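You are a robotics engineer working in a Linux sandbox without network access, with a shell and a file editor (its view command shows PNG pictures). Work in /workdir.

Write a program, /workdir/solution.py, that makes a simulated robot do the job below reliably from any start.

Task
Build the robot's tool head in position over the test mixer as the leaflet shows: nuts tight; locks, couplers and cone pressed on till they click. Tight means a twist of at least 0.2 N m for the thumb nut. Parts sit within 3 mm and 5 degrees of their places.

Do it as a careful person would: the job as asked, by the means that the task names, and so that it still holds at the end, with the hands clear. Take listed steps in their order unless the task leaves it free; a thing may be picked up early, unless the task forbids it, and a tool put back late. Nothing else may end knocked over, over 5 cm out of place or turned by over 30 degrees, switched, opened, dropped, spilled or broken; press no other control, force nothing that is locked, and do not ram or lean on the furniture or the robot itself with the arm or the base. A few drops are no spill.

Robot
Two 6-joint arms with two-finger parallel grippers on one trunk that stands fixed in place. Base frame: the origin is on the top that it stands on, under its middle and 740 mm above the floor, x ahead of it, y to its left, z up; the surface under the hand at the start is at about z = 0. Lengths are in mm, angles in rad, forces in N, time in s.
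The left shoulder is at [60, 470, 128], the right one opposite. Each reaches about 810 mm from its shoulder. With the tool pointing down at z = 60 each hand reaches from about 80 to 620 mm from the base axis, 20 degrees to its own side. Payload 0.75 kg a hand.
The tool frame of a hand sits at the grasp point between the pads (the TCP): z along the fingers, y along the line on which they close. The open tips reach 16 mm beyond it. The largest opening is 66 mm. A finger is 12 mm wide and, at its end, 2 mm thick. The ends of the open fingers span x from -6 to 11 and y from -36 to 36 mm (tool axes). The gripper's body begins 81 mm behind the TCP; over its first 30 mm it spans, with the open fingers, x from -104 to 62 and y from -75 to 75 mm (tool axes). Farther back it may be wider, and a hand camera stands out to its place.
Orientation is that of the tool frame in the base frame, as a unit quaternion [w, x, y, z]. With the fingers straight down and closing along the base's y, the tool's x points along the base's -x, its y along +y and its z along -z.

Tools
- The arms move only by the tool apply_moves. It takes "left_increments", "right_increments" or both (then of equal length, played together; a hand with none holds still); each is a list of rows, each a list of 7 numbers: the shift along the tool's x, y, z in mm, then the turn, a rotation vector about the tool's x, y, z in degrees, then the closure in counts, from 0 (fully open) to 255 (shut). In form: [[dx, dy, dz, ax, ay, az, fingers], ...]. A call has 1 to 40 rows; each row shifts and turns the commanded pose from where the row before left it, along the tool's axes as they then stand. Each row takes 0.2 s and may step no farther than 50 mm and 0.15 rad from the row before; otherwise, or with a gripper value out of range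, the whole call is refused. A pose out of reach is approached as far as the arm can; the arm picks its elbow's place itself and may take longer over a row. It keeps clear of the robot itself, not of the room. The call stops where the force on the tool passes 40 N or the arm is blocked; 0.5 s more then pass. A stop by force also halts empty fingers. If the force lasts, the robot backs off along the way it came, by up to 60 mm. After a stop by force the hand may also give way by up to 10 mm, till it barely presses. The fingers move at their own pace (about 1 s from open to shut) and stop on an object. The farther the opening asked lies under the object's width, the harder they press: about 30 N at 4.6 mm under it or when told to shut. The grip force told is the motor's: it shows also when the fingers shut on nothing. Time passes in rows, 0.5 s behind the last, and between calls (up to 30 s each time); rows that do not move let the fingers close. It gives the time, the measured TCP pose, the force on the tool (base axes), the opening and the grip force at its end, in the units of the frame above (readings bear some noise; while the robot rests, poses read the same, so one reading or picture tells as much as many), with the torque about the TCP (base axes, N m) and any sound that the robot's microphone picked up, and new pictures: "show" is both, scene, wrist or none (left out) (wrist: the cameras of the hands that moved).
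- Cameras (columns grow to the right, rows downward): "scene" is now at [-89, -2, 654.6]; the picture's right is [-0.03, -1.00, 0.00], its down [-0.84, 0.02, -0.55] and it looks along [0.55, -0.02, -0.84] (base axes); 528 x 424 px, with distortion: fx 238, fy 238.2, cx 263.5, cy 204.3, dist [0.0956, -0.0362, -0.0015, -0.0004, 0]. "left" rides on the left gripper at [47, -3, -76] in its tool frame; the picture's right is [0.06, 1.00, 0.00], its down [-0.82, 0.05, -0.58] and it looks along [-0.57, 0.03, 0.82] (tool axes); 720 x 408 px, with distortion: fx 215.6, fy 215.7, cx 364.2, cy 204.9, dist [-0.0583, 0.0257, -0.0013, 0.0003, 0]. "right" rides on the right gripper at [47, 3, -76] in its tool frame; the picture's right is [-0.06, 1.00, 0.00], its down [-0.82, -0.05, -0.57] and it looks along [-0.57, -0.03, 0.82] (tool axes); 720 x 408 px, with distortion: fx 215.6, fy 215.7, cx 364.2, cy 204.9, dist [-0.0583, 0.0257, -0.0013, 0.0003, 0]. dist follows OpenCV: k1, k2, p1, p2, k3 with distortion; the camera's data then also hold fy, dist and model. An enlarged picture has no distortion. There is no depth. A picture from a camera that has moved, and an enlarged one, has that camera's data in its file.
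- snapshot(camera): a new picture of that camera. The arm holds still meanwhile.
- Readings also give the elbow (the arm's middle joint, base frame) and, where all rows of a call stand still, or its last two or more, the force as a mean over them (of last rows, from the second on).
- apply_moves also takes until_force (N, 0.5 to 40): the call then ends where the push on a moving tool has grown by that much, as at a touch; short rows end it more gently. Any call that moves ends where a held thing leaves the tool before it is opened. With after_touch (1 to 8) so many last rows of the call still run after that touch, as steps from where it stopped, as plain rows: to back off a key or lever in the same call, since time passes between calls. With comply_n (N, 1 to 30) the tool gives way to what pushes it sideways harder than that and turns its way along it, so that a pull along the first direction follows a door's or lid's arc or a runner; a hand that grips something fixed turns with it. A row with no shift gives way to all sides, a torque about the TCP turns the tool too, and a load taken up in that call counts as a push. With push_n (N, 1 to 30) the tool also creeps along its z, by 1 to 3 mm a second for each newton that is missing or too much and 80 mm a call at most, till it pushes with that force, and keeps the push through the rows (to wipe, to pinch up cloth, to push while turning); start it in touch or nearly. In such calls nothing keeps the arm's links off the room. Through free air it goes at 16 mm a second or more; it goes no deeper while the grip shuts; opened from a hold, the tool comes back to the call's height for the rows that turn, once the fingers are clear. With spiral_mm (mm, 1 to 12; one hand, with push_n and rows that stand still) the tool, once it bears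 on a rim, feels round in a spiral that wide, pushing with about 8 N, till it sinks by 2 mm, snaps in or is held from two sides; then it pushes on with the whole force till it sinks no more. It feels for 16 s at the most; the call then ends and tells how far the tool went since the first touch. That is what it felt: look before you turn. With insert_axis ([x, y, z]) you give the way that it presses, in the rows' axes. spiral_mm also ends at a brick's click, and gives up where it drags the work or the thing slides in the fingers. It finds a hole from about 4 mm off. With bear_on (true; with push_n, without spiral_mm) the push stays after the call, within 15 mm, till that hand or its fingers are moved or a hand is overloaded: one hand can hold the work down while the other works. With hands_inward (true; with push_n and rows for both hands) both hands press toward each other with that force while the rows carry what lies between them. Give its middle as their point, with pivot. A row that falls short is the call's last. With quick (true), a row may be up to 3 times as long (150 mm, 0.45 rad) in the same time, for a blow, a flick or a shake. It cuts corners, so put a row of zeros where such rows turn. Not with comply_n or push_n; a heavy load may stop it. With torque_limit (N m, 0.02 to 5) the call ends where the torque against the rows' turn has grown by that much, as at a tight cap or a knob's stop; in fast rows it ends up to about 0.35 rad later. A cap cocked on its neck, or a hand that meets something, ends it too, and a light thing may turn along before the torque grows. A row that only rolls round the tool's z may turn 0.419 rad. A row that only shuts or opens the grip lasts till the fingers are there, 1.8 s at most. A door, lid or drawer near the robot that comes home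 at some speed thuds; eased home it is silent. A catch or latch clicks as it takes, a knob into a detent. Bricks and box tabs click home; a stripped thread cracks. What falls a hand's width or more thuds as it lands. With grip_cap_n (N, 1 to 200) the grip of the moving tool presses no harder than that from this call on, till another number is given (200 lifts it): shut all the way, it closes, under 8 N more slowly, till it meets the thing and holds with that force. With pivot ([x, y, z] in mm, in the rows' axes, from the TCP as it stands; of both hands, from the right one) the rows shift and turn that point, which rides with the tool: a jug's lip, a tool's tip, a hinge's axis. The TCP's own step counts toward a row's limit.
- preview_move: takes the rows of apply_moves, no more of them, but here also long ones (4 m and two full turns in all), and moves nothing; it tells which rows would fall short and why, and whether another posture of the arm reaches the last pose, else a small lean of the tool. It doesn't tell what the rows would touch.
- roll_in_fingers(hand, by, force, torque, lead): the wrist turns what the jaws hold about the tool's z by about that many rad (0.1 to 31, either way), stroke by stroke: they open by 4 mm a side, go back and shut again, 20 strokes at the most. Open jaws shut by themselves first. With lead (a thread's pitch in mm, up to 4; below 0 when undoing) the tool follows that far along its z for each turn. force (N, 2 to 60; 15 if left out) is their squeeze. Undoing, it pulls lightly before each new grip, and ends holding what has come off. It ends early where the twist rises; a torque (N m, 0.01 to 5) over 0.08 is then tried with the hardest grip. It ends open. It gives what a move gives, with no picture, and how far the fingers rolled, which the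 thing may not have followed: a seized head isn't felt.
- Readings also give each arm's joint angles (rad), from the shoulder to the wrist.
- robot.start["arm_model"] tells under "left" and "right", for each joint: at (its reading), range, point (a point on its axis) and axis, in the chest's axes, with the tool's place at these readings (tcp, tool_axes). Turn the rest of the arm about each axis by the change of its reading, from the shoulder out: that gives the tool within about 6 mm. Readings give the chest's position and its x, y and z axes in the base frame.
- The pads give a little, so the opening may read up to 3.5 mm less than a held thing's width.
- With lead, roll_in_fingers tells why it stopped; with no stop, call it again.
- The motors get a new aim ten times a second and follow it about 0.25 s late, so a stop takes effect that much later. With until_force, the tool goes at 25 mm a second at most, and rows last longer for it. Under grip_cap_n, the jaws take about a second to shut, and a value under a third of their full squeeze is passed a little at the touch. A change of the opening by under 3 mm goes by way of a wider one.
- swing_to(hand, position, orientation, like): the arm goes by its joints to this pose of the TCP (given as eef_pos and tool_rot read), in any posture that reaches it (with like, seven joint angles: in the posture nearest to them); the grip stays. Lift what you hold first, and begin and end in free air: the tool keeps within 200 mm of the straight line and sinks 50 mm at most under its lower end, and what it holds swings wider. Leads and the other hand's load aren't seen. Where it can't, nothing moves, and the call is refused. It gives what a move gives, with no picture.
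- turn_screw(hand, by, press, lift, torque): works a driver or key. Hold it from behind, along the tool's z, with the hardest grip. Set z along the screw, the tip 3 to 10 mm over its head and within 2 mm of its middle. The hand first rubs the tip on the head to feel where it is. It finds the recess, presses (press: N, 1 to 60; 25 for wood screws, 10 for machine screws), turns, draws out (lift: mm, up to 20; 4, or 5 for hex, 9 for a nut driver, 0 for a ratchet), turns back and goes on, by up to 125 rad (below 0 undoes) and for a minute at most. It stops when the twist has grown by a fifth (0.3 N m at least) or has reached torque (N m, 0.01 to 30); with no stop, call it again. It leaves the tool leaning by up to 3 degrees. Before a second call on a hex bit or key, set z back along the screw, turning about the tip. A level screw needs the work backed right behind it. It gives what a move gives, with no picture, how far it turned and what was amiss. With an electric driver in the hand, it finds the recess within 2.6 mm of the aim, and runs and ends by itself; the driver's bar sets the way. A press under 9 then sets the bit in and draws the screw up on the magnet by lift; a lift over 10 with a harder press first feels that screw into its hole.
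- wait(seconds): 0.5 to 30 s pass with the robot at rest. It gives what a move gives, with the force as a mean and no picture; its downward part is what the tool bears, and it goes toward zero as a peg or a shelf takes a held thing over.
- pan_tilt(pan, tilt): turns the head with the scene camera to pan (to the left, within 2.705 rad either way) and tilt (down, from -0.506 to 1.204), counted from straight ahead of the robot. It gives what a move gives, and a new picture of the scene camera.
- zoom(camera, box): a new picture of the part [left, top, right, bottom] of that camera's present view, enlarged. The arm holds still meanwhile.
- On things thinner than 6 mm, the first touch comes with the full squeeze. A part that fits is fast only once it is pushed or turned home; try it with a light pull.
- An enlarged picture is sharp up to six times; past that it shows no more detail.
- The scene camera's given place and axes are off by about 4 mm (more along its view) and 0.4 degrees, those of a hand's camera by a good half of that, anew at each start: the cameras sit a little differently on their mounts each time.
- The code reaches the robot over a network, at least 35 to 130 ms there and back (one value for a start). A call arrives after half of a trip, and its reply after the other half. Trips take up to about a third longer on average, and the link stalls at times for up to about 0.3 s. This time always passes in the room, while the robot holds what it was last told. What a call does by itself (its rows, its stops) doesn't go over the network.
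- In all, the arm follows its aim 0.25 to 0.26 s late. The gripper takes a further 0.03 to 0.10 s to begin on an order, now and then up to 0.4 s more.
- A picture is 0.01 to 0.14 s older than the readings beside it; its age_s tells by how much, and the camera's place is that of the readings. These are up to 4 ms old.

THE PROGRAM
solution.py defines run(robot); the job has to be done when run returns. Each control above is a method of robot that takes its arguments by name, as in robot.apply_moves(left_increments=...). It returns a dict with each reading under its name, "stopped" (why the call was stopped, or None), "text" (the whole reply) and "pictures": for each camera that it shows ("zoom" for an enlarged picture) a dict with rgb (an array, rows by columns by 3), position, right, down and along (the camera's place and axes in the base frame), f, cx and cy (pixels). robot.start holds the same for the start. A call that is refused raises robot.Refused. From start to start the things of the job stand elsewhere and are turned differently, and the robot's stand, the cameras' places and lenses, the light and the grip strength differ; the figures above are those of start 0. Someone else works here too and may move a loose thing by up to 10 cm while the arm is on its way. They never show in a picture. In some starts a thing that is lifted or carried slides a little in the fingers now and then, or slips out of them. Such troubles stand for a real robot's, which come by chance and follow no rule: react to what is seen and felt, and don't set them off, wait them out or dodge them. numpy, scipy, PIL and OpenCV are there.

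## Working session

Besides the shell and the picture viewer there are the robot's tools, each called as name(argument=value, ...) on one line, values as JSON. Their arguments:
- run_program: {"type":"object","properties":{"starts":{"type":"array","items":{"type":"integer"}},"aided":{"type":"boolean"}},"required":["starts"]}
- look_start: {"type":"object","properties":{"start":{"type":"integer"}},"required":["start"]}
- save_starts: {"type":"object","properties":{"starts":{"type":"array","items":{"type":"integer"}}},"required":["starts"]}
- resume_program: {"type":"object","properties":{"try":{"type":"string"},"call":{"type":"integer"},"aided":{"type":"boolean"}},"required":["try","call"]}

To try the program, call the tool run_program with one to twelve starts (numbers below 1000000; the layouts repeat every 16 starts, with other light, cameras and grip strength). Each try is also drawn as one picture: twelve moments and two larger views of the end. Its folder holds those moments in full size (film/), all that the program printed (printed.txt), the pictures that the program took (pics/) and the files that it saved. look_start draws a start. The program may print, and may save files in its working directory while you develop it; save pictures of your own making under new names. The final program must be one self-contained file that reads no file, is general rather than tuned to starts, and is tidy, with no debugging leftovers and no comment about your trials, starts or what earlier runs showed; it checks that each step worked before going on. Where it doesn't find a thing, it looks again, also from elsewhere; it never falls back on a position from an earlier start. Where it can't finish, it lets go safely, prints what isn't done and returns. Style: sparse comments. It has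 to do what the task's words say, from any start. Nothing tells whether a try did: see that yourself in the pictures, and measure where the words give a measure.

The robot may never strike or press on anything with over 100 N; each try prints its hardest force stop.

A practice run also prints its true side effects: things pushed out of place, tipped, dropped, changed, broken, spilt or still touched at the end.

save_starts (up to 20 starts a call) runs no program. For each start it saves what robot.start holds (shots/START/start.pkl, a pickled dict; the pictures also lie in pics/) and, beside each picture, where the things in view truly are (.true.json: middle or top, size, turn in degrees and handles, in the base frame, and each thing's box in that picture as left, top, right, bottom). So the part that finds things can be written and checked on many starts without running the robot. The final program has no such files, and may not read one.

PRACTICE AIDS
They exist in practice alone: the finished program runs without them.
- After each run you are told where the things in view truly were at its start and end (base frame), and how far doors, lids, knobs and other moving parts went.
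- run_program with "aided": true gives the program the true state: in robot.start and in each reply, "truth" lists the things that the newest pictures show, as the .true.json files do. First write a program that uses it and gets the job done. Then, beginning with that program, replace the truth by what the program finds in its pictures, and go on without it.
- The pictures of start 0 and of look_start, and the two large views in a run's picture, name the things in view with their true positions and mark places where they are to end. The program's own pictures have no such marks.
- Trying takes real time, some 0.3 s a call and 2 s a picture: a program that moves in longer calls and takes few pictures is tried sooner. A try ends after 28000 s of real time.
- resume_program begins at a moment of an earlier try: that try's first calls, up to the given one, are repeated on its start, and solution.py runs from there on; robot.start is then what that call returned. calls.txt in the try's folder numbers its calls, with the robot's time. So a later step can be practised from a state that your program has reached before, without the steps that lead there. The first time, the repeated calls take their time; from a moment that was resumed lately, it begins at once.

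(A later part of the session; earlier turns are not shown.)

```bash
cd /workdir; ls -la src dev; cat src/a_geom.py src/b_vision.py
```

```text
dev:
total 4744
drwxr-xr-x 3 agent agent    4096 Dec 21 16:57 .
drwxr-xr-x 8 agent agent    4096 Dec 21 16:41 ..
drwxr-xr-x 2 agent agent    4096 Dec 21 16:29 __pycache__
-rw-r--r-- 1 agent agent    1702 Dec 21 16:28 arm0.py
-rw-r--r-- 1 agent agent    4766 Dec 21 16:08 ba.py
-rw-r--r-- 1 agent agent     673 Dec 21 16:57 build.py
-rw-r--r-- 1 agent agent    4434 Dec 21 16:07 cams.pkl
-rw-r--r-- 1 agent agent    1763 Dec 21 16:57 devtools.py
-rw-r--r-- 1 agent agent     965 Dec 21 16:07 draw.py
-rw-r--r-- 1 agent agent    3433 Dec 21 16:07 geo0.py
-rw-r--r-- 1 agent agent    1255 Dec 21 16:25 geo1.py
-rw-r--r-- 1 agent agent    1176 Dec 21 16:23 kin.py
-rw-r--r-- 1 agent agent   90439 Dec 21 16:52 m.png
-rw-r--r-- 1 agent agent 1570596 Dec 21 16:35 m2.png
-rw-r--r-- 1 agent agent 2657752 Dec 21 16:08 m3.png
-rw-r--r-- 1 agent agent     636 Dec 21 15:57 mont.py
-rw-r--r-- 1 agent agent    1510 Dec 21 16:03 rec.py
-rw-r--r-- 1 agent agent    1302 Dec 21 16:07 t1.py
-rw-r--r-- 1 agent agent      59 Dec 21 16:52 t10.py
-rw-r--r-- 1 agent agent    1746 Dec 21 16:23 t2.py
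-rw-r--r-- 1 agent agent    1161 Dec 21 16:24 t3.py
-rw-r--r-- 1 agent agent    1905 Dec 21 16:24 t4.py
-rw-r--r-- 1 agent agent    1175 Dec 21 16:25 t5.py
-rw-r--r-- 1 agent agent    1462 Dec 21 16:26 t6.py
-rw-r--r-- 1 agent agent    1148 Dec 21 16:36 t7.py
-rw-r--r-- 1 agent agent    1056 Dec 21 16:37 t8.py
-rw-r--r-- 1 agent agent     598 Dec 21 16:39 t9.py
-rw-r--r-- 1 agent agent    1162 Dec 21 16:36 truth.py
-rw-r--r-- 1 agent agent    1961 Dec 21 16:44 u1.py
-rw-r--r-- 1 agent agent  399764 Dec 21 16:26 views9.pkl
-rw-r--r-- 1 agent agent   12477 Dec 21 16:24 vis.py

src:
total 68
drwxr-xr-x 2 agent agent  4096 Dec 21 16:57 .
drwxr-xr-x 8 agent agent  4096 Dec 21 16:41 ..
-rw-r--r-- 1 agent agent  5690 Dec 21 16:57 a_geom.py
-rw-r--r-- 1 agent agent 10346 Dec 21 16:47 b_vision.py
-rw-r--r-- 1 agent agent  5246 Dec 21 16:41 c_parts.py
-rw-r--r-- 1 agent agent  6001 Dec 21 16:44 d_survey.py
-rw-r--r-- 1 agent agent 13223 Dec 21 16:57 e_arm.py
-rw-r--r-- 1 agent agent  5829 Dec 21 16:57 f_plan.py
"""Builds the tool head over the test mixer, step by step as the leaflet shows.

Lengths are in mm. Every part has an edge model; the cameras lay these models on their pictures to tell
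where the parts are, and the same fits keep a model of each arm's true pose up to date.
"""
from devtools import DEV  #dev
import cv2
import numpy as np
from scipy.spatial.transform import Rotation

inv = np.linalg.inv
norm = np.linalg.norm
SIDES = (-1, 1)


class Trouble(Exception):
    """A step did not go as planned."""


# ---------------------------------------------------------------- poses

def pose(p=(0, 0, 0), R=np.eye(3)):
    T = np.eye(4)
    T[:3, :3], T[:3, 3] = R, p
    return T


def spin(v):
    return cv2.Rodrigues(np.array(v, float))[0]


def turn_of(R):
    return Rotation.from_matrix(R[:3, :3]).as_rotvec()


def about_y(degrees):
    return spin([0, np.radians(degrees), 0])


def about_z(degrees):
    return spin([0, 0, np.radians(degrees)])


def yaw_of(T):
    return np.degrees(np.arctan2(T[1, 0] - T[0, 1], T[0, 0] + T[1, 1]))


def tilt_of(T):
    return np.degrees(np.arccos(np.clip(T[2, 2], -1, 1)))


def twist(v):
    return pose(v[:3], spin(v[3:]))


def twist_of(T):
    return np.r_[T[:3, 3], turn_of(T)]


def carry(T, P):
    return np.asarray(P, float) @ T[:3, :3].T + T[:3, 3]


def raised(T, dz):
    return pose((0, 0, dz)) @ T


def between(A, B, share):
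    return pose(A[:3, 3] + share * (B[:3, 3] - A[:3, 3]), A[:3, :3] @ spin(share * turn_of(inv(A) @ B)))


def spread(mm, degrees):
    """The covariance of a pose that may be off by so much along and about its axes."""
    return np.diag(np.r_[np.broadcast_to(mm, 3), np.radians(np.broadcast_to(degrees, 3))] ** 2 + 1e-10)


# ---------------------------------------------------------------- shapes

def block(x, y, sx, sy, z0, z1, soft=0.0):
    return 'block', np.array([x, y, (z0 + z1) / 2]), np.array([sx, sy, z1 - z0]) / 2, soft


def rod(x, y, d, z0, z1, top=None, soft=0.0):
    return 'rod', np.array([x, y, (z0 + z1) / 2]), np.array([d, top or d, z1 - z0]) / 2, soft


def ring(x, y, d, z):
    return 'ring', np.array([x, y, z], float), np.array([d, d, 0]) / 2, 0.0


def patch(x, y, z, sx, sy, sz=0):
    return 'patch', np.array([x, y, z], float), np.array([sx, sy, sz]) / 2, 0.0


def wire(a, b):
    return 'wire', (np.array(a) + b) / 2, (np.array(b) - a) / 2, 0.0


def hulls(shape):
    """The corner points of each solid of a shape."""
    a = np.linspace(0, 2 * np.pi, 16, endpoint=False)
    for kind, c, h, _ in shape:
        if kind == 'block':
            yield c + h * [(i, j, k) for i in SIDES for j in SIDES for k in SIDES]
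        elif kind == 'rod':
            yield c + np.vstack([np.c_[r * np.cos(a), r * np.sin(a), 0 * a + z] for r, z in ((h[0], -h[2]), (h[1], h[2]))])


def outline(shape, eye, step):
    """Points on the edges of a shape that face the eye, and the edges' directions."""
    P, D = [], []

    def line(a, b):
        n = max(2, int(norm(b - a) / step))
        P.append(a + np.outer((np.arange(n) + 0.5) / n, b - a))
        D.append(np.tile((b - a) / norm(b - a), (n, 1)))

    def arc(c, r, mid, half):
        n = max(6, int(2 * half * r / step))
        a = mid + half * (2 * (np.arange(n) + 0.5) / n - 1)
        P.append(c + r * np.c_[np.cos(a), np.sin(a), 0 * a])
        D.append(np.c_[-np.sin(a), np.cos(a), 0 * a])

    for kind, c, h, soft in shape:
        e = eye - c
        if kind in ('block', 'patch'):
            h = h - 0.3 * soft
            for k, i, j in ((0, 1, 2), (1, 2, 0), (2, 0, 1)):
                for si in (-1, 1)[:2 if h[i] else 1]:
                    for sj in (-1, 1)[:2 if h[j] else 1]:
                        if h[k] and (kind == 'patch' or si * e[i] > h[i] or sj * e[j] > h[j]):
                            a = np.zeros(3)
                            a[i], a[j] = si * h[i], sj * h[j]
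                            line(c + a - np.eye(3)[k] * h[k], c + a + np.eye(3)[k] * h[k])
        elif kind == 'wire':
            line(c - h, c + h)
        elif kind == 'ring':
            arc(c, h[0], 0, np.pi)
        else:
            mid = np.arctan2(e[1], e[0])
            reach = (h[0] + h[1]) / 2 + e[2] * (h[1] - h[0]) / (2 * h[2])
            half = np.arccos(np.clip(reach / np.hypot(e[0], e[1]), -1, 1))
            for r, s in ((h[0], -1), (h[1], 1)):
                width = np.pi if s * e[2] > h[2] else half
                if width > 0.2:
                    arc(c + [0, 0, s * (h[2] - 0.3 * soft)], r - 0.3 * soft, mid, width)
            for a in (mid - half, mid + half) if 0.2 < half < 3 else ():
                out = np.array([np.cos(a), np.sin(a), 0])
                line(c + h[0] * out - [0, 0, h[2] - soft], c + h[1] * out + [0, 0, h[2] - soft])
    return np.vstack(P), np.vstack(D)


def hidden(P, eye, shape, grow=-0.45):
    """Which points the solids of a shape hide from the eye."""
    out = np.zeros(len(P), bool)
    D = eye - P
    D[np.abs(D) < 1e-9] = 1e-9
    for kind, c, h, soft in shape:
        if kind not in ('block', 'rod'):
            continue
        Q = P - c
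        h = np.maximum(h + grow - 0.3 * soft, 0.05)
        a, b = (-h - Q) / D, (h - Q) / D
        near, far = np.minimum(a, b), np.maximum(a, b)
        if kind == 'block':
            near, far = near.max(1), far.min(1)
        else:
            dd, qd = (D[:, :2] ** 2).sum(1), (Q[:, :2] * D[:, :2]).sum(1)
            root = np.sqrt(np.maximum(qd ** 2 - dd * ((Q[:, :2] ** 2).sum(1) - h[:2].min() ** 2), 0))
            near = np.maximum(near[:, 2], (-qd - root) / dd)
            far = np.minimum(far[:, 2], (-qd + root) / dd)
        out |= (np.maximum(near, 0) < np.minimum(far, 1))
    return out
from a_geom import *  #dev


# ---------------------------------------------------------------- pictures

class Picture:
    def __init__(self, data):
        self.rgb = np.ascontiguousarray(data['rgb'])
        self.f, self.c = float(data['f']), np.array([data['cx'], data['cy']], float)
        self.size = np.array(self.rgb.shape[1::-1])
        axes = np.c_[data['right'], data['down'], data['along']]
        self.cam = pose(data['position'], Rotation.from_matrix(axes).as_matrix())
        self.tone = np.log(self.rgb.astype(np.float32) + 25)
        self.mask = np.zeros(self.rgb.shape[:2], bool)
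        self.blurred = {}

    def smooth(self, sigma):
        if sigma not in self.blurred:
            self.blurred[sigma] = cv2.GaussianBlur(self.tone, (0, 0), sigma)
        return self.blurred[sigma]

    def project(self, P):
        Q = carry(inv(self.cam), P)
        return self.f * Q[..., :2] / np.maximum(Q[..., 2:], 1) + self.c

    def on_level(self, uv, z):
        d = self.cam[:3, :3] @ np.r_[(np.asarray(uv) - self.c) / self.f, 1]
        return self.cam[:3, 3] + d * (z - self.cam[2, 3]) / d[2]

    def mat(self):
        """The tone of the blue mat in this picture."""
        tones = self.tone[::4, ::4][~self.mask[::4, ::4]]
        blueness = tones[:, 2] - tones[:, 0]
        return np.median(tones[blueness > np.percentile(blueness, 88) - 0.1], 0)

    def scale(self, p):
        return self.f / norm(p - self.cam[:3, 3])

    def clear(self, uv, margin=3):
        ok = ((uv > margin) & (uv < self.size - 1 - margin)).all(1)
        u, v = uv[ok].round().astype(int).T
        ok[ok] = ~self.mask[v, u]
        return ok

    def covered(self, solids, grow):
        """The pixels that convex solids cover, each given by its corner points."""
        out = np.zeros(self.mask.shape, np.uint8)
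        for P in solids:
            hull = cv2.convexHull(np.clip(self.project(P), -9000, 9000).round().astype(np.int32))
            cv2.fillConvexPoly(out, hull, 1)
            if grow:
                cv2.polylines(out, [hull], True, 1, 2 * int(grow))
        return out > 0

    def edges(self, things, others=(), pixels=5):
        """The visible edge points of placed shapes, and their directions."""
        eye = self.cam[:3, 3]
        Ps, Ds = [], []
        for shape, T in things:
            P, D = outline(shape, carry(inv(T), eye), max(0.6, pixels / self.scale(T[:3, 3])))
            Ps.append(carry(T, P))
            Ds.append(D @ T[:3, :3].T)
        P, D = np.vstack(Ps), np.vstack(Ds)
        keep = (P - eye) @ self.cam[:3, 2] > 20
        keep &= (np.abs(self.project(P) - self.size / 2) < self.size / 2 + 60).all(1)
        P, D = P[keep], D[keep]
        for shape, T in [*things, *others]:
            keep = ~hidden(carry(inv(T), P), carry(inv(T), eye), shape)
            P, D = P[keep], D[keep]
        return P, D

    def normals(self, P, D):
        uv = self.project(P)
        t = self.project(P + 0.1 * D) - uv
        t /= norm(t, axis=1, keepdims=True) + 1e-9
        return uv, np.c_[-t[:, 1], t[:, 0]]

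    def nearest_edge(self, uv, n, reach):
        """How far along each normal the likeliest edge lies, and how distinct it is."""
        step = max(0.5, reach / 6)
        s = np.arange(-15, 16) * step
        tone = self.smooth(0.8 if step < 1 else 1.4 if step < 2 else 2.2)
        line = 0
        for side in (-2, 0, 2):
            at = (uv + side * n[:, ::-1] * [1, -1])[:, None] + s[:, None] * n[:, None]
            line = line + cv2.remap(tone, at.astype(np.float32), None, cv2.INTER_LINEAR,
                                    borderMode=cv2.BORDER_REPLICATE) / 3
        g = norm(line[:, 2:] - line[:, :-2], axis=2) / (2 * min(step, 1.5))
        mid, before, after = g[:, 1:-1], g[:, :-2], g[:, 2:]
        strength = np.where((mid >= before) & (mid > after), mid ** 2 / (mid ** 2 + 0.03 ** 2), 0)
        rank = strength * mid ** 0.25 * np.exp(-0.5 * (s[2:-2] / reach) ** 2)
        i, k = np.arange(len(uv)), rank.argmax(1)
        bend = np.minimum(before[i, k] - 2 * mid[i, k] + after[i, k], -1e-9)
        return s[2:-2][k] + step * np.clip(0.5 * (before[i, k] - after[i, k]) / bend, -1, 1), strength[i, k]


def disc(radius):
    return cv2.getStructuringElement(cv2.MORPH_ELLIPSE, (2 * int(radius) + 1,) * 2)


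def shifts(pic, P, D, reach, tolerance, most):
    """The picture shifts, within reach, that lay the most edge points on like edges."""
    cell = max(1.0, tolerance / 1.5)
    r = int(reach / cell) + 1
    uv, n = pic.normals(P, D)
    low = np.clip(uv.min(0) - reach - 10, 0, pic.size - 20).astype(int)
    high = np.clip(uv.max(0) + reach + 10, low + 20, pic.size).astype(int)
    part = np.s_[low[1]:high[1], low[0]:high[0]]
    small = cv2.resize(pic.smooth(0.8)[part], None, fx=1 / cell, fy=1 / cell, interpolation=cv2.INTER_AREA)
    blind = cv2.resize(pic.mask[part].astype(np.float32), small.shape[1::-1]) > 0
    gx, gy = cv2.Scharr(small, -1, 1, 0) / 32, cv2.Scharr(small, -1, 0, 1) / 32
    total = (gx ** 2 + gy ** 2).sum(2)
    at = np.floor((uv - low + 0.5) / cell).astype(int)
    kind = np.round(np.arctan2(n[:, 1], n[:, 0]) / np.pi * 8).astype(int) % 8
    inside = ((at >= -r) & (at < np.array(small.shape[1::-1]) + r)).all(1)
    score = np.zeros((2 * r + 1, 2 * r + 1), np.float32)
    for k in range(8):
        g = ((gx * np.cos(k * np.pi / 8) + gy * np.sin(k * np.pi / 8)) ** 2).sum(2)
        like = g / (g + 0.05 ** 2) * (g / (total + 1e-9)) ** 3
        like[blind] = 0.15
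        like = np.pad(cv2.GaussianBlur(like, (0, 0), 0.8), 2 * r, constant_values=0.15)
        for u, v in at[inside & (kind == k)] + r:
            score += like[v:v + 2 * r + 1, u:u + 2 * r + 1]
    peaks = np.argwhere(score == cv2.dilate(score, np.ones((5, 5))))
    peaks = peaks[np.argsort(-score[tuple(peaks.T)])[:most]]
    return (peaks[:, ::-1] - r) * cell


class Fit:
    """The rigid move that lays the edges of placed shapes on a picture.

    prior is the covariance of that move in the axes of frame; search and reach are in mm.
    """

    def __init__(self, pic, things, others, frame, prior, search=0.0, reach=1.5, guesses=(np.zeros(6),)):
        self.pic, self.frame, self.stiffness = pic, frame, inv(prior)
        self.x, self.score, self.count, self.cov, self.move = np.zeros(6), 0.0, 0, prior, np.eye(4)
        P, D = pic.edges(things, others)
        if len(P) < 15:
            return
        self.scale = pic.scale(np.median(P, 0))
        starts = list(guesses)
        for x in guesses if search else ():
            M = self.move_of(x)
            A = self.slopes(carry(M, P)).mean(0)
            gain = prior @ A.T @ inv(A @ prior @ A.T + np.eye(2))
            found = shifts(pic, carry(M, P), D @ M[:3, :3].T, search * self.scale, reach * self.scale, 3)
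            starts += [x + gain @ shift for shift in found]
        fine = max(1.5, 0.3 * self.scale)
        ladder = np.geomspace(max(reach * self.scale, fine), fine, 7)
        thin = slice(None, None, len(P) // 350 + 1)
        tried = [self.refine(x, ladder, P[thin], D[thin]) for x in starts]
        most = max(t[2] for t in tried) or 1
        x = max(tried, key=lambda t: t[1] * (t[2] / most) ** 0.5 * np.exp(-0.01 * t[0] @ self.stiffness @ t[0]))[0]
        M = self.move_of(x)
        P, D = pic.edges([(shape, M @ T) for shape, T in things], others)
        self.x, self.score, self.count, H = self.refine(x, [1.5 * fine, fine, fine], carry(inv(M), P), D @ M[:3, :3])
        self.cov, self.move = inv(H), self.move_of(self.x)

    def move_of(self, x):
        return self.frame @ twist(x) @ inv(self.frame)

    def slopes(self, P):
        pic = self.pic
        Q = carry(inv(pic.cam), P)
        A = np.zeros((len(P), 2, 3))
        A[:, 0, 0] = A[:, 1, 1] = 1
        A[:, :, 2] = -Q[:, :2] / Q[:, 2:]
        A = (A * (pic.f / Q[:, 2])[:, None, None]) @ (pic.cam[:3, :3].T @ self.frame[:3, :3])
        return np.concatenate([A, np.cross(carry(inv(self.frame), P)[:, None], A)], 2)

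    def refine(self, x, reaches, points, directions):
        H, score, count = self.stiffness, 0.0, 0
        for px in reaches:
            M = self.move_of(x)
            P = carry(M, points)
            uv, n = self.pic.normals(P, directions @ M[:3, :3].T)
            ok = self.pic.clear(uv)
            if ok.sum() < 15:
                return x, 0.0, 0, H
            off, strength = self.pic.nearest_edge(uv[ok], n[ok], px)
            J = np.einsum('ni,nij->nj', n[ok], self.slopes(P[ok]))
            noise, dx = max(1.5, 0.6 * px) * np.sqrt(max(1, ok.sum() / 60)), np.zeros(6)
            for _ in range(4):
                w = strength / (1 + ((off - J @ dx) / (0.5 * px)) ** 2) ** 2 / noise ** 2
                H = (J.T * w) @ J + self.stiffness
                dx = np.linalg.solve(H, (J.T * w) @ off - self.stiffness @ x)
            x = x + dx
            near = np.exp(-0.5 * ((off - J @ dx) / max(1.2, 0.25 * self.scale)) ** 2)
            score, count = float((strength * near).mean()), int(ok.sum())
        return x, score, count, H


class Camera:
    """Takes undistorted pictures of a part of a camera's view."""

    def __init__(self, robot, name):
        data = robot.start['pictures'][name]
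        self.robot, self.name = robot, name
        self.lens = np.array([[data['f'], 0, data['cx']], [0, data['f'], data['cy']], [0, 0, 1]])
        self.dist = np.array(data['dist'] if data.get('dist') is not None else np.zeros(5), float)
        self.size = np.array(np.shape(data['rgb'])[1::-1], float)

    def take(self, points=None, closest=6.0):
        """points are in the camera's axes; the picture is enlarged as far as they stay in it."""
        low, high = np.zeros(2), self.size
        if points is not None:
            rays = np.c_[np.clip(points[:, :2] / np.maximum(points[:, 2:], 1), -1.6, 1.6), np.ones(len(points))]
            uv = cv2.projectPoints(rays, np.zeros(3), np.zeros(3), self.lens, self.dist)[0][:, 0]
            low, high = np.clip(uv.min(0), 0, self.size), np.clip(uv.max(0), 0, self.size)
        span = self.size * max(((high - low) / self.size).max(), 1 / closest)
        corner = np.clip((low + high - span) / 2, 0, self.size - span)
        box = [int(v) for v in np.r_[corner, corner + span].round()]
        return Picture(self.robot.zoom(camera=self.name, box=box)['pictures']['zoom'])
```

```bash
cd /workdir; cat src/c_parts.py src/d_survey.py
```

```text
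from b_vision import *  #dev


# ---------------------------------------------------------------- parts

# Paints as lightness, warmth and purpleness against the mat, with their tolerances.
YELLOW = (0.15, 1.75, -0.58), (0.25, 0.4, 0.18)
RED = (-0.33, 1.5, 0.55), (0.35, 0.4, 0.2)
BRASS = (-0.22, 1.55, -0.35), (0.25, 0.35, 0.15)
TAN = (-0.1, 1.1, -0.17), (0.35, 0.25, 0.1)
ORANGE = (-0.1, 1.7, 0.02), (0.3, 0.4, 0.2)
BLUE = (-0.05, -0.8, -0.05), (0.35, 0.35, 0.18)
BLACK = (-1.17, 0.28, 0.0), (0.3, 0.3, 0.18)
STEEL = (0.28, 0.38, 0.01), (0.22, 0.15, 0.1)
SLATE = (-0.37, 0.33, 0.01), (0.22, 0.13, 0.1)
CREAM = (0.52, 0.5, -0.02), (0.2, 0.17, 0.1)


class Kind:
    """A kind of part, in its own axes: x ahead, y along its length, z up from its foot.

    face: the size and height of its most telling painted face; ways: in how many turns about z it looks the
    same (0: round); width and tips: how wide it is where it is gripped, and how far down the fingertips go;
    entry: how far above its seat it first meets its mate.
    """

    def __init__(self, name, shape, face, paint, ways, width=0.0, tips=0.0, entry=0.0, sunk=0.0, fastens=None):
        self.name, self.shape, self.face, self.paint, self.ways = name, shape, face, paint, ways
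        self.width, self.tips, self.entry, self.sunk, self.fastens = width, tips, entry, sunk, fastens
        self.corners = np.vstack(list(hulls(shape)))
        self.height = self.corners[:, 2].max()
        self.radius = norm(self.corners[:, :2], axis=1).max()


def screws(x, y, z):
    return [ring(i * x, j * y, d, z - dz) for i in SIDES for j in SIDES for d, dz in ((7, 1), (2.5, 0))]


POST_TOP, PIN_TOP, CUP_TOP, CUP_FLOOR = 93.3, 116, 48, 20
PINS, STUDS, SLOTS = 82, 48, 23.5
SENSOR_PORTS, AIR_PORTS = (21.8, 20), (-21.1, 20)

DOCK = Kind('dock', [
    block(0, 0, 120, 220, 0, 9.5, 1), block(0, 0, 62, 64.5, 9.5, 15, 1), block(-43.6, 0, 25.4, 68.4, 9.5, 42.7, 1.5),
    rod(0, 0, 50.4, 15, CUP_TOP), ring(0, 0, 37.2, CUP_TOP), *screws(53, 103, 12),
    *(block(0, s * PINS, 40, 22, 9.5, POST_TOP, 1) for s in SIDES),
    *(rod(0, s * PINS, 8, POST_TOP, PIN_TOP, soft=2) for s in SIDES)], (120, 220, 9.5), SLATE, 1)
TRAY = Kind('tray', [
    block(0, 0, 120.4, 200.4, 0, 5.8, 1), block(0, 15, 90, 160, 5.8, 19.7), *screws(53, 93, 7.8)],
    (120, 200, 6), CREAM, 1)
VIAL = Kind('setting vial', [
    rod(0, 0, 31, 0, 36), rod(0, 0, 31, 36, 44), rod(0, 0, 31, 44, 53), rod(0, 0, 35, 53, 62, soft=1)],
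    (35, 35, 62), YELLOW, 0, width=35, tips=50, entry=CUP_TOP - CUP_FLOOR)
PLATE = Kind('carrier plate', [
    block(0, 0, 52, 192, 0, 10), *(ring(0, s * PINS, 8.7, 10) for s in SIDES),
    *(rod(0, s * STUDS, 5.9, 10, 86, soft=1.5) for s in SIDES), *(patch(0, s * SLOTS, 10, 16.8, 9) for s in SIDES)],
    (52, 192, 10), STEEL, 2, width=52, tips=2, entry=PIN_TOP - POST_TOP)
FINGER = Kind('gripper finger', [block(0, 0, 28, 14, 46, 57, 1), block(0, 0, 15.6, 7.7, 0, 46)],
              (28, 14, 57), TAN, 2, width=28, tips=48, entry=46, sunk=13.7)
LOCK = Kind('dock lock', [rod(0, 0, 18, 0, 18, soft=1.5)],
            (18, 18, 18), RED, 0, width=18, tips=6, entry=PIN_TOP - POST_TOP - 10, fastens='click')
BODY = Kind('gripper body', [
    block(0, 0, 60, 120, 14, 34), patch(-30, 0, 23.3, 0, 70, 16),
    *(block(0, s * STUDS, 52, 24, 0, 14) for s in SIDES), *(ring(0, s * STUDS, 7, 34) for s in SIDES),
    *(ring(SENSOR_PORTS[0], s * SENSOR_PORTS[1], d, 34) for s in SIDES for d in (16, 12.2)),
    *(ring(AIR_PORTS[0], s * AIR_PORTS[1], d, 34) for s in SIDES for d in (12, 8.1))],
    (60, 120, 34), STEEL, 1, width=60, tips=21, entry=76)
SENSOR = Kind('finger sensor', [rod(0, 0, 14, 14, 33, soft=1.5), ring(0, 0, 7.2, 33), rod(0, 0, 11.5, 0, 14)],
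              (14, 14, 33), ORANGE, 0, width=14, tips=21, entry=14, sunk=13.7)
COUPLER = Kind('air coupler', [
    rod(0, 0, 15, 8.2, 15.6, soft=0.5), rod(0, 0, 13.8, 15.6, 27, soft=1.5), ring(0, 0, 5.2, 27), rod(0, 0, 7, 0, 8.2)],
    (14, 14, 27), BLUE, 0, width=14, tips=17, entry=8.2, sunk=7.7, fastens='click')
SLEEVE = Kind('spacer sleeve', [rod(0, 0, 18, 0, 20), ring(0, 0, 7.5, 20)],
              (18, 18, 20), BLACK, 0, width=18, tips=8, entry=42)
BAR = Kind('flange bar', [
    block(0, 0, 24, 124, 0, 8), *(ring(0, s * STUDS, 7.1, 8) for s in SIDES), rod(0, 0, 12, 8, 20, top=9.5)],
    (24, 124, 8), BLACK, 2, width=24, tips=1.5, entry=22)
NUT = Kind('thumb nut', [rod(0, 0, 25.5, 3.5, 14, soft=1), ring(0, 0, 6.5, 14), ring(0, 0, 24, 14)],
           (25, 25, 14), BRASS, 0, width=26, tips=2.5, entry=14, fastens='thread')
CONE = Kind('changer cone', [
    rod(0, 0, 38, 0, 6), rod(0, 0, 38, 6, 10), rod(0, 0, 38, 10, 16, soft=1), rod(0, 0, 21, 16, 32, top=15, soft=1)],
    (38, 38, 16), STEEL, 0, width=38, tips=5, entry=12, fastens='click')
TRAY_TOP = 19.7


class Thing:
    def __init__(self, kind, T):
        self.kind, self.T = kind, T
        self.cov = spread((3, 3, 0), (0, 0, 1.5 if kind.ways else 0))
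        self.fitted = False

    @property
    def placed(self):
        return self.kind.shape, self.T

    @property
    def solids(self):
        return [carry(self.T, P) for P in hulls(self.kind.shape)]

    @property
    def middle(self):
        return carry(self.T, (0, 0, self.kind.height / 2))
from c_parts import *  #dev


# ---------------------------------------------------------------- finding things

MAT = np.log(np.float32([113, 140, 170]))


class TopView(Picture):
    """Pictures from one place, redrawn as if the camera looked straight down: a pixel is 1 mm of the table."""

    def __init__(self, pictures, low, high):
        eye = pictures[0].cam[:3, 3]
        self.low = np.array(low, int)
        x, y = np.mgrid[self.low[0]:int(high[0]), self.low[1]:int(high[1])]
        table = np.dstack([x, y, 0 * x])
        tone, seen = np.zeros((*x.shape, 3), np.float32), np.zeros(x.shape, bool)
        for pic in pictures:
            at = pic.project(table).astype(np.float32)
            valid = cv2.remap(np.pad(~pic.mask[2:-2, 2:-2], 2).astype(np.uint8), at, None, cv2.INTER_NEAREST) > 0
            tone[valid] = cv2.remap(pic.tone - pic.mat(), at, None, cv2.INTER_LINEAR)[valid]
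            seen |= valid
        super().__init__(dict(rgb=np.uint8(np.clip(np.exp(tone + MAT) - 25, 0, 255)), position=eye, f=eye[2],
                              cx=eye[1] - self.low[1], cy=eye[0] - self.low[0],
                              right=(0, 1, 0), down=(1, 0, 0), along=(0, 0, -1)))
        self.mask = cv2.dilate((~seen).astype(np.uint8), disc(2)) > 0
        colour = cv2.transform(tone, np.array([[1 / 3, 1 / 3, 1 / 3], [1, 0, -1], [0.5, -1, 0.5]]))
        self.colour = cv2.resize(colour, None, fx=0.5, fy=0.5, interpolation=cv2.INTER_AREA)
        light, warmth, purple = cv2.split(cv2.blur(colour, (3, 3)))
        self.bare = (light > -0.75) & (light < 0.3) & (np.abs(warmth) < 0.2) & (np.abs(purple) < 0.15)

    def painted(self, paint):
        """How like the paint each pixel is, at half size."""
        off = (((self.colour - np.float32(paint[0])) / np.float32(paint[1])) ** 2).sum(2)
        return np.exp(-off ** 2 / 12)

    def likely(self, kind, foot, like, within):
        """The poses in which the kind's face covers the most of its paint and has the least of it around."""
        sx, sy, z = kind.face
        grow = self.f / (self.f - foot - z) / 2
        n = int((kind.radius + 12) * grow)
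        v, u = np.mgrid[-n:n + 1, -n:n + 1] / grow
        best, best_yaw = np.full(like.shape, -1, np.float32), np.zeros(like.shape)
        for yaw in np.radians(np.arange(-90, 90, 6) if kind.ways else [0]):
            a, b = v * np.cos(yaw) + u * np.sin(yaw), u * np.cos(yaw) - v * np.sin(yaw)
            beyond = np.maximum(abs(a) - sx / 2, abs(b) - sy / 2) if kind.ways else np.hypot(a, b) - sx / 2
            inner, outer = beyond < 0, (beyond > 2) & (beyond < 9)
            score = cv2.filter2D(like, -1, np.float32(inner / inner.sum() - outer / outer.sum()))
            best_yaw[score > best] = np.degrees(yaw)
            best = np.maximum(best, score)
        peaks = np.argwhere((best == cv2.dilate(best, np.ones((13, 13)))) & (best > 0.15))
        found = [(self.on_level(2 * at[::-1] + 0.5, foot + z), best_yaw[tuple(at)], best[tuple(at)]) for at in peaks]
        found = sorted((f for f in found if within(f[0])), key=lambda f: -f[2])[:4]
        return [pose((*p[:2], foot), about_z(yaw)) for p, yaw, score in found if score > 0.65 * found[0][2]]

    def find(self, kind, known, within, foot=0.0):
        """The pose of an upright part of this kind that is none of the known things, or None."""
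        explained = self.covered([P for t in known for P in t.solids], 2) | self.mask
        taken = self.covered([P for t in known if t.kind is not TRAY for P in t.solids], 0) | self.mask
        like = self.painted(kind.paint)
        free = cv2.resize(np.float32(~taken), like.shape[::-1])
        sx, sy, z = kind.face
        face = next(hulls([block(0, 0, sx, sy, z, z) if kind.ways else rod(0, 0, sx, z, z)]))
        best, least = None, 0.0
        for T in self.likely(kind, foot, like * free, within):
            for turn in (0, 180) if kind.ways == 1 else (0,):
                guess = T @ pose(R=about_z(turn))
                fit = Fit(self, [(kind.shape, guess)], [t.placed for t in known], guess,
                          spread((15, 15, 0), (0, 0, 6 if kind.ways else 0)), search=20, reach=4 if kind.ways else 2)
                thing = Thing(kind, fit.move @ guess)
                on_face = cv2.resize(np.float32(self.covered([carry(thing.T, face)], 0)), like.shape[::-1]) * free
                paint = (like * on_face).sum() / (on_face.sum() + 1)
                around = self.covered(thing.solids, 10) & ~self.covered(thing.solids, 4)
                alone = (self.bare | explained)[around].mean() if around.any() else 0
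                LOG.append((kind.name, thing.T[:2, 3], paint, fit.score, alone))  #dev
                merit = fit.score ** 2 * paint ** 0.5 * alone
                if fit.score > 0.5 and paint > 0.3 and alone > 0.55 and merit > least:
                    best, least = thing.T, merit
        return best

    def strangers(self, known):
        """How high unknown things ahead may be over each pixel's place, by how far their images stretch."""
        other = ~self.bare & ~self.mask & ~self.covered([P for t in known for P in t.solids], 6)
        other = cv2.morphologyEx(other.astype(np.uint8), cv2.MORPH_OPEN, disc(3))
        other = cv2.morphologyEx(other, cv2.MORPH_CLOSE, disc(5))
        radii = np.arange(200, 1300)
        angles = np.radians(np.arange(-50, 50, 0.1))[:, None]
        at = np.dstack([self.c[0] + radii * np.sin(angles), self.c[1] + radii * np.cos(angles)])
        rays = cv2.remap(other, at.astype(np.float32), None, cv2.INTER_NEAREST) > 0
        end = np.minimum.accumulate(np.where(rays, radii[-1], radii)[:, ::-1], 1)[:, ::-1]
        tall = np.float32(rays * (self.f * (1 - radii / end) + 5))
        v, u = np.mgrid[:self.size[1], :self.size[0]] - self.c[::-1, None, None]
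        at = np.dstack([np.hypot(u, v) - radii[0], (np.degrees(np.arctan2(u, v)) + 50) / 0.1])
        return cv2.remap(tall, at.astype(np.float32), None, cv2.INTER_NEAREST)
LOG = []  #dev
```

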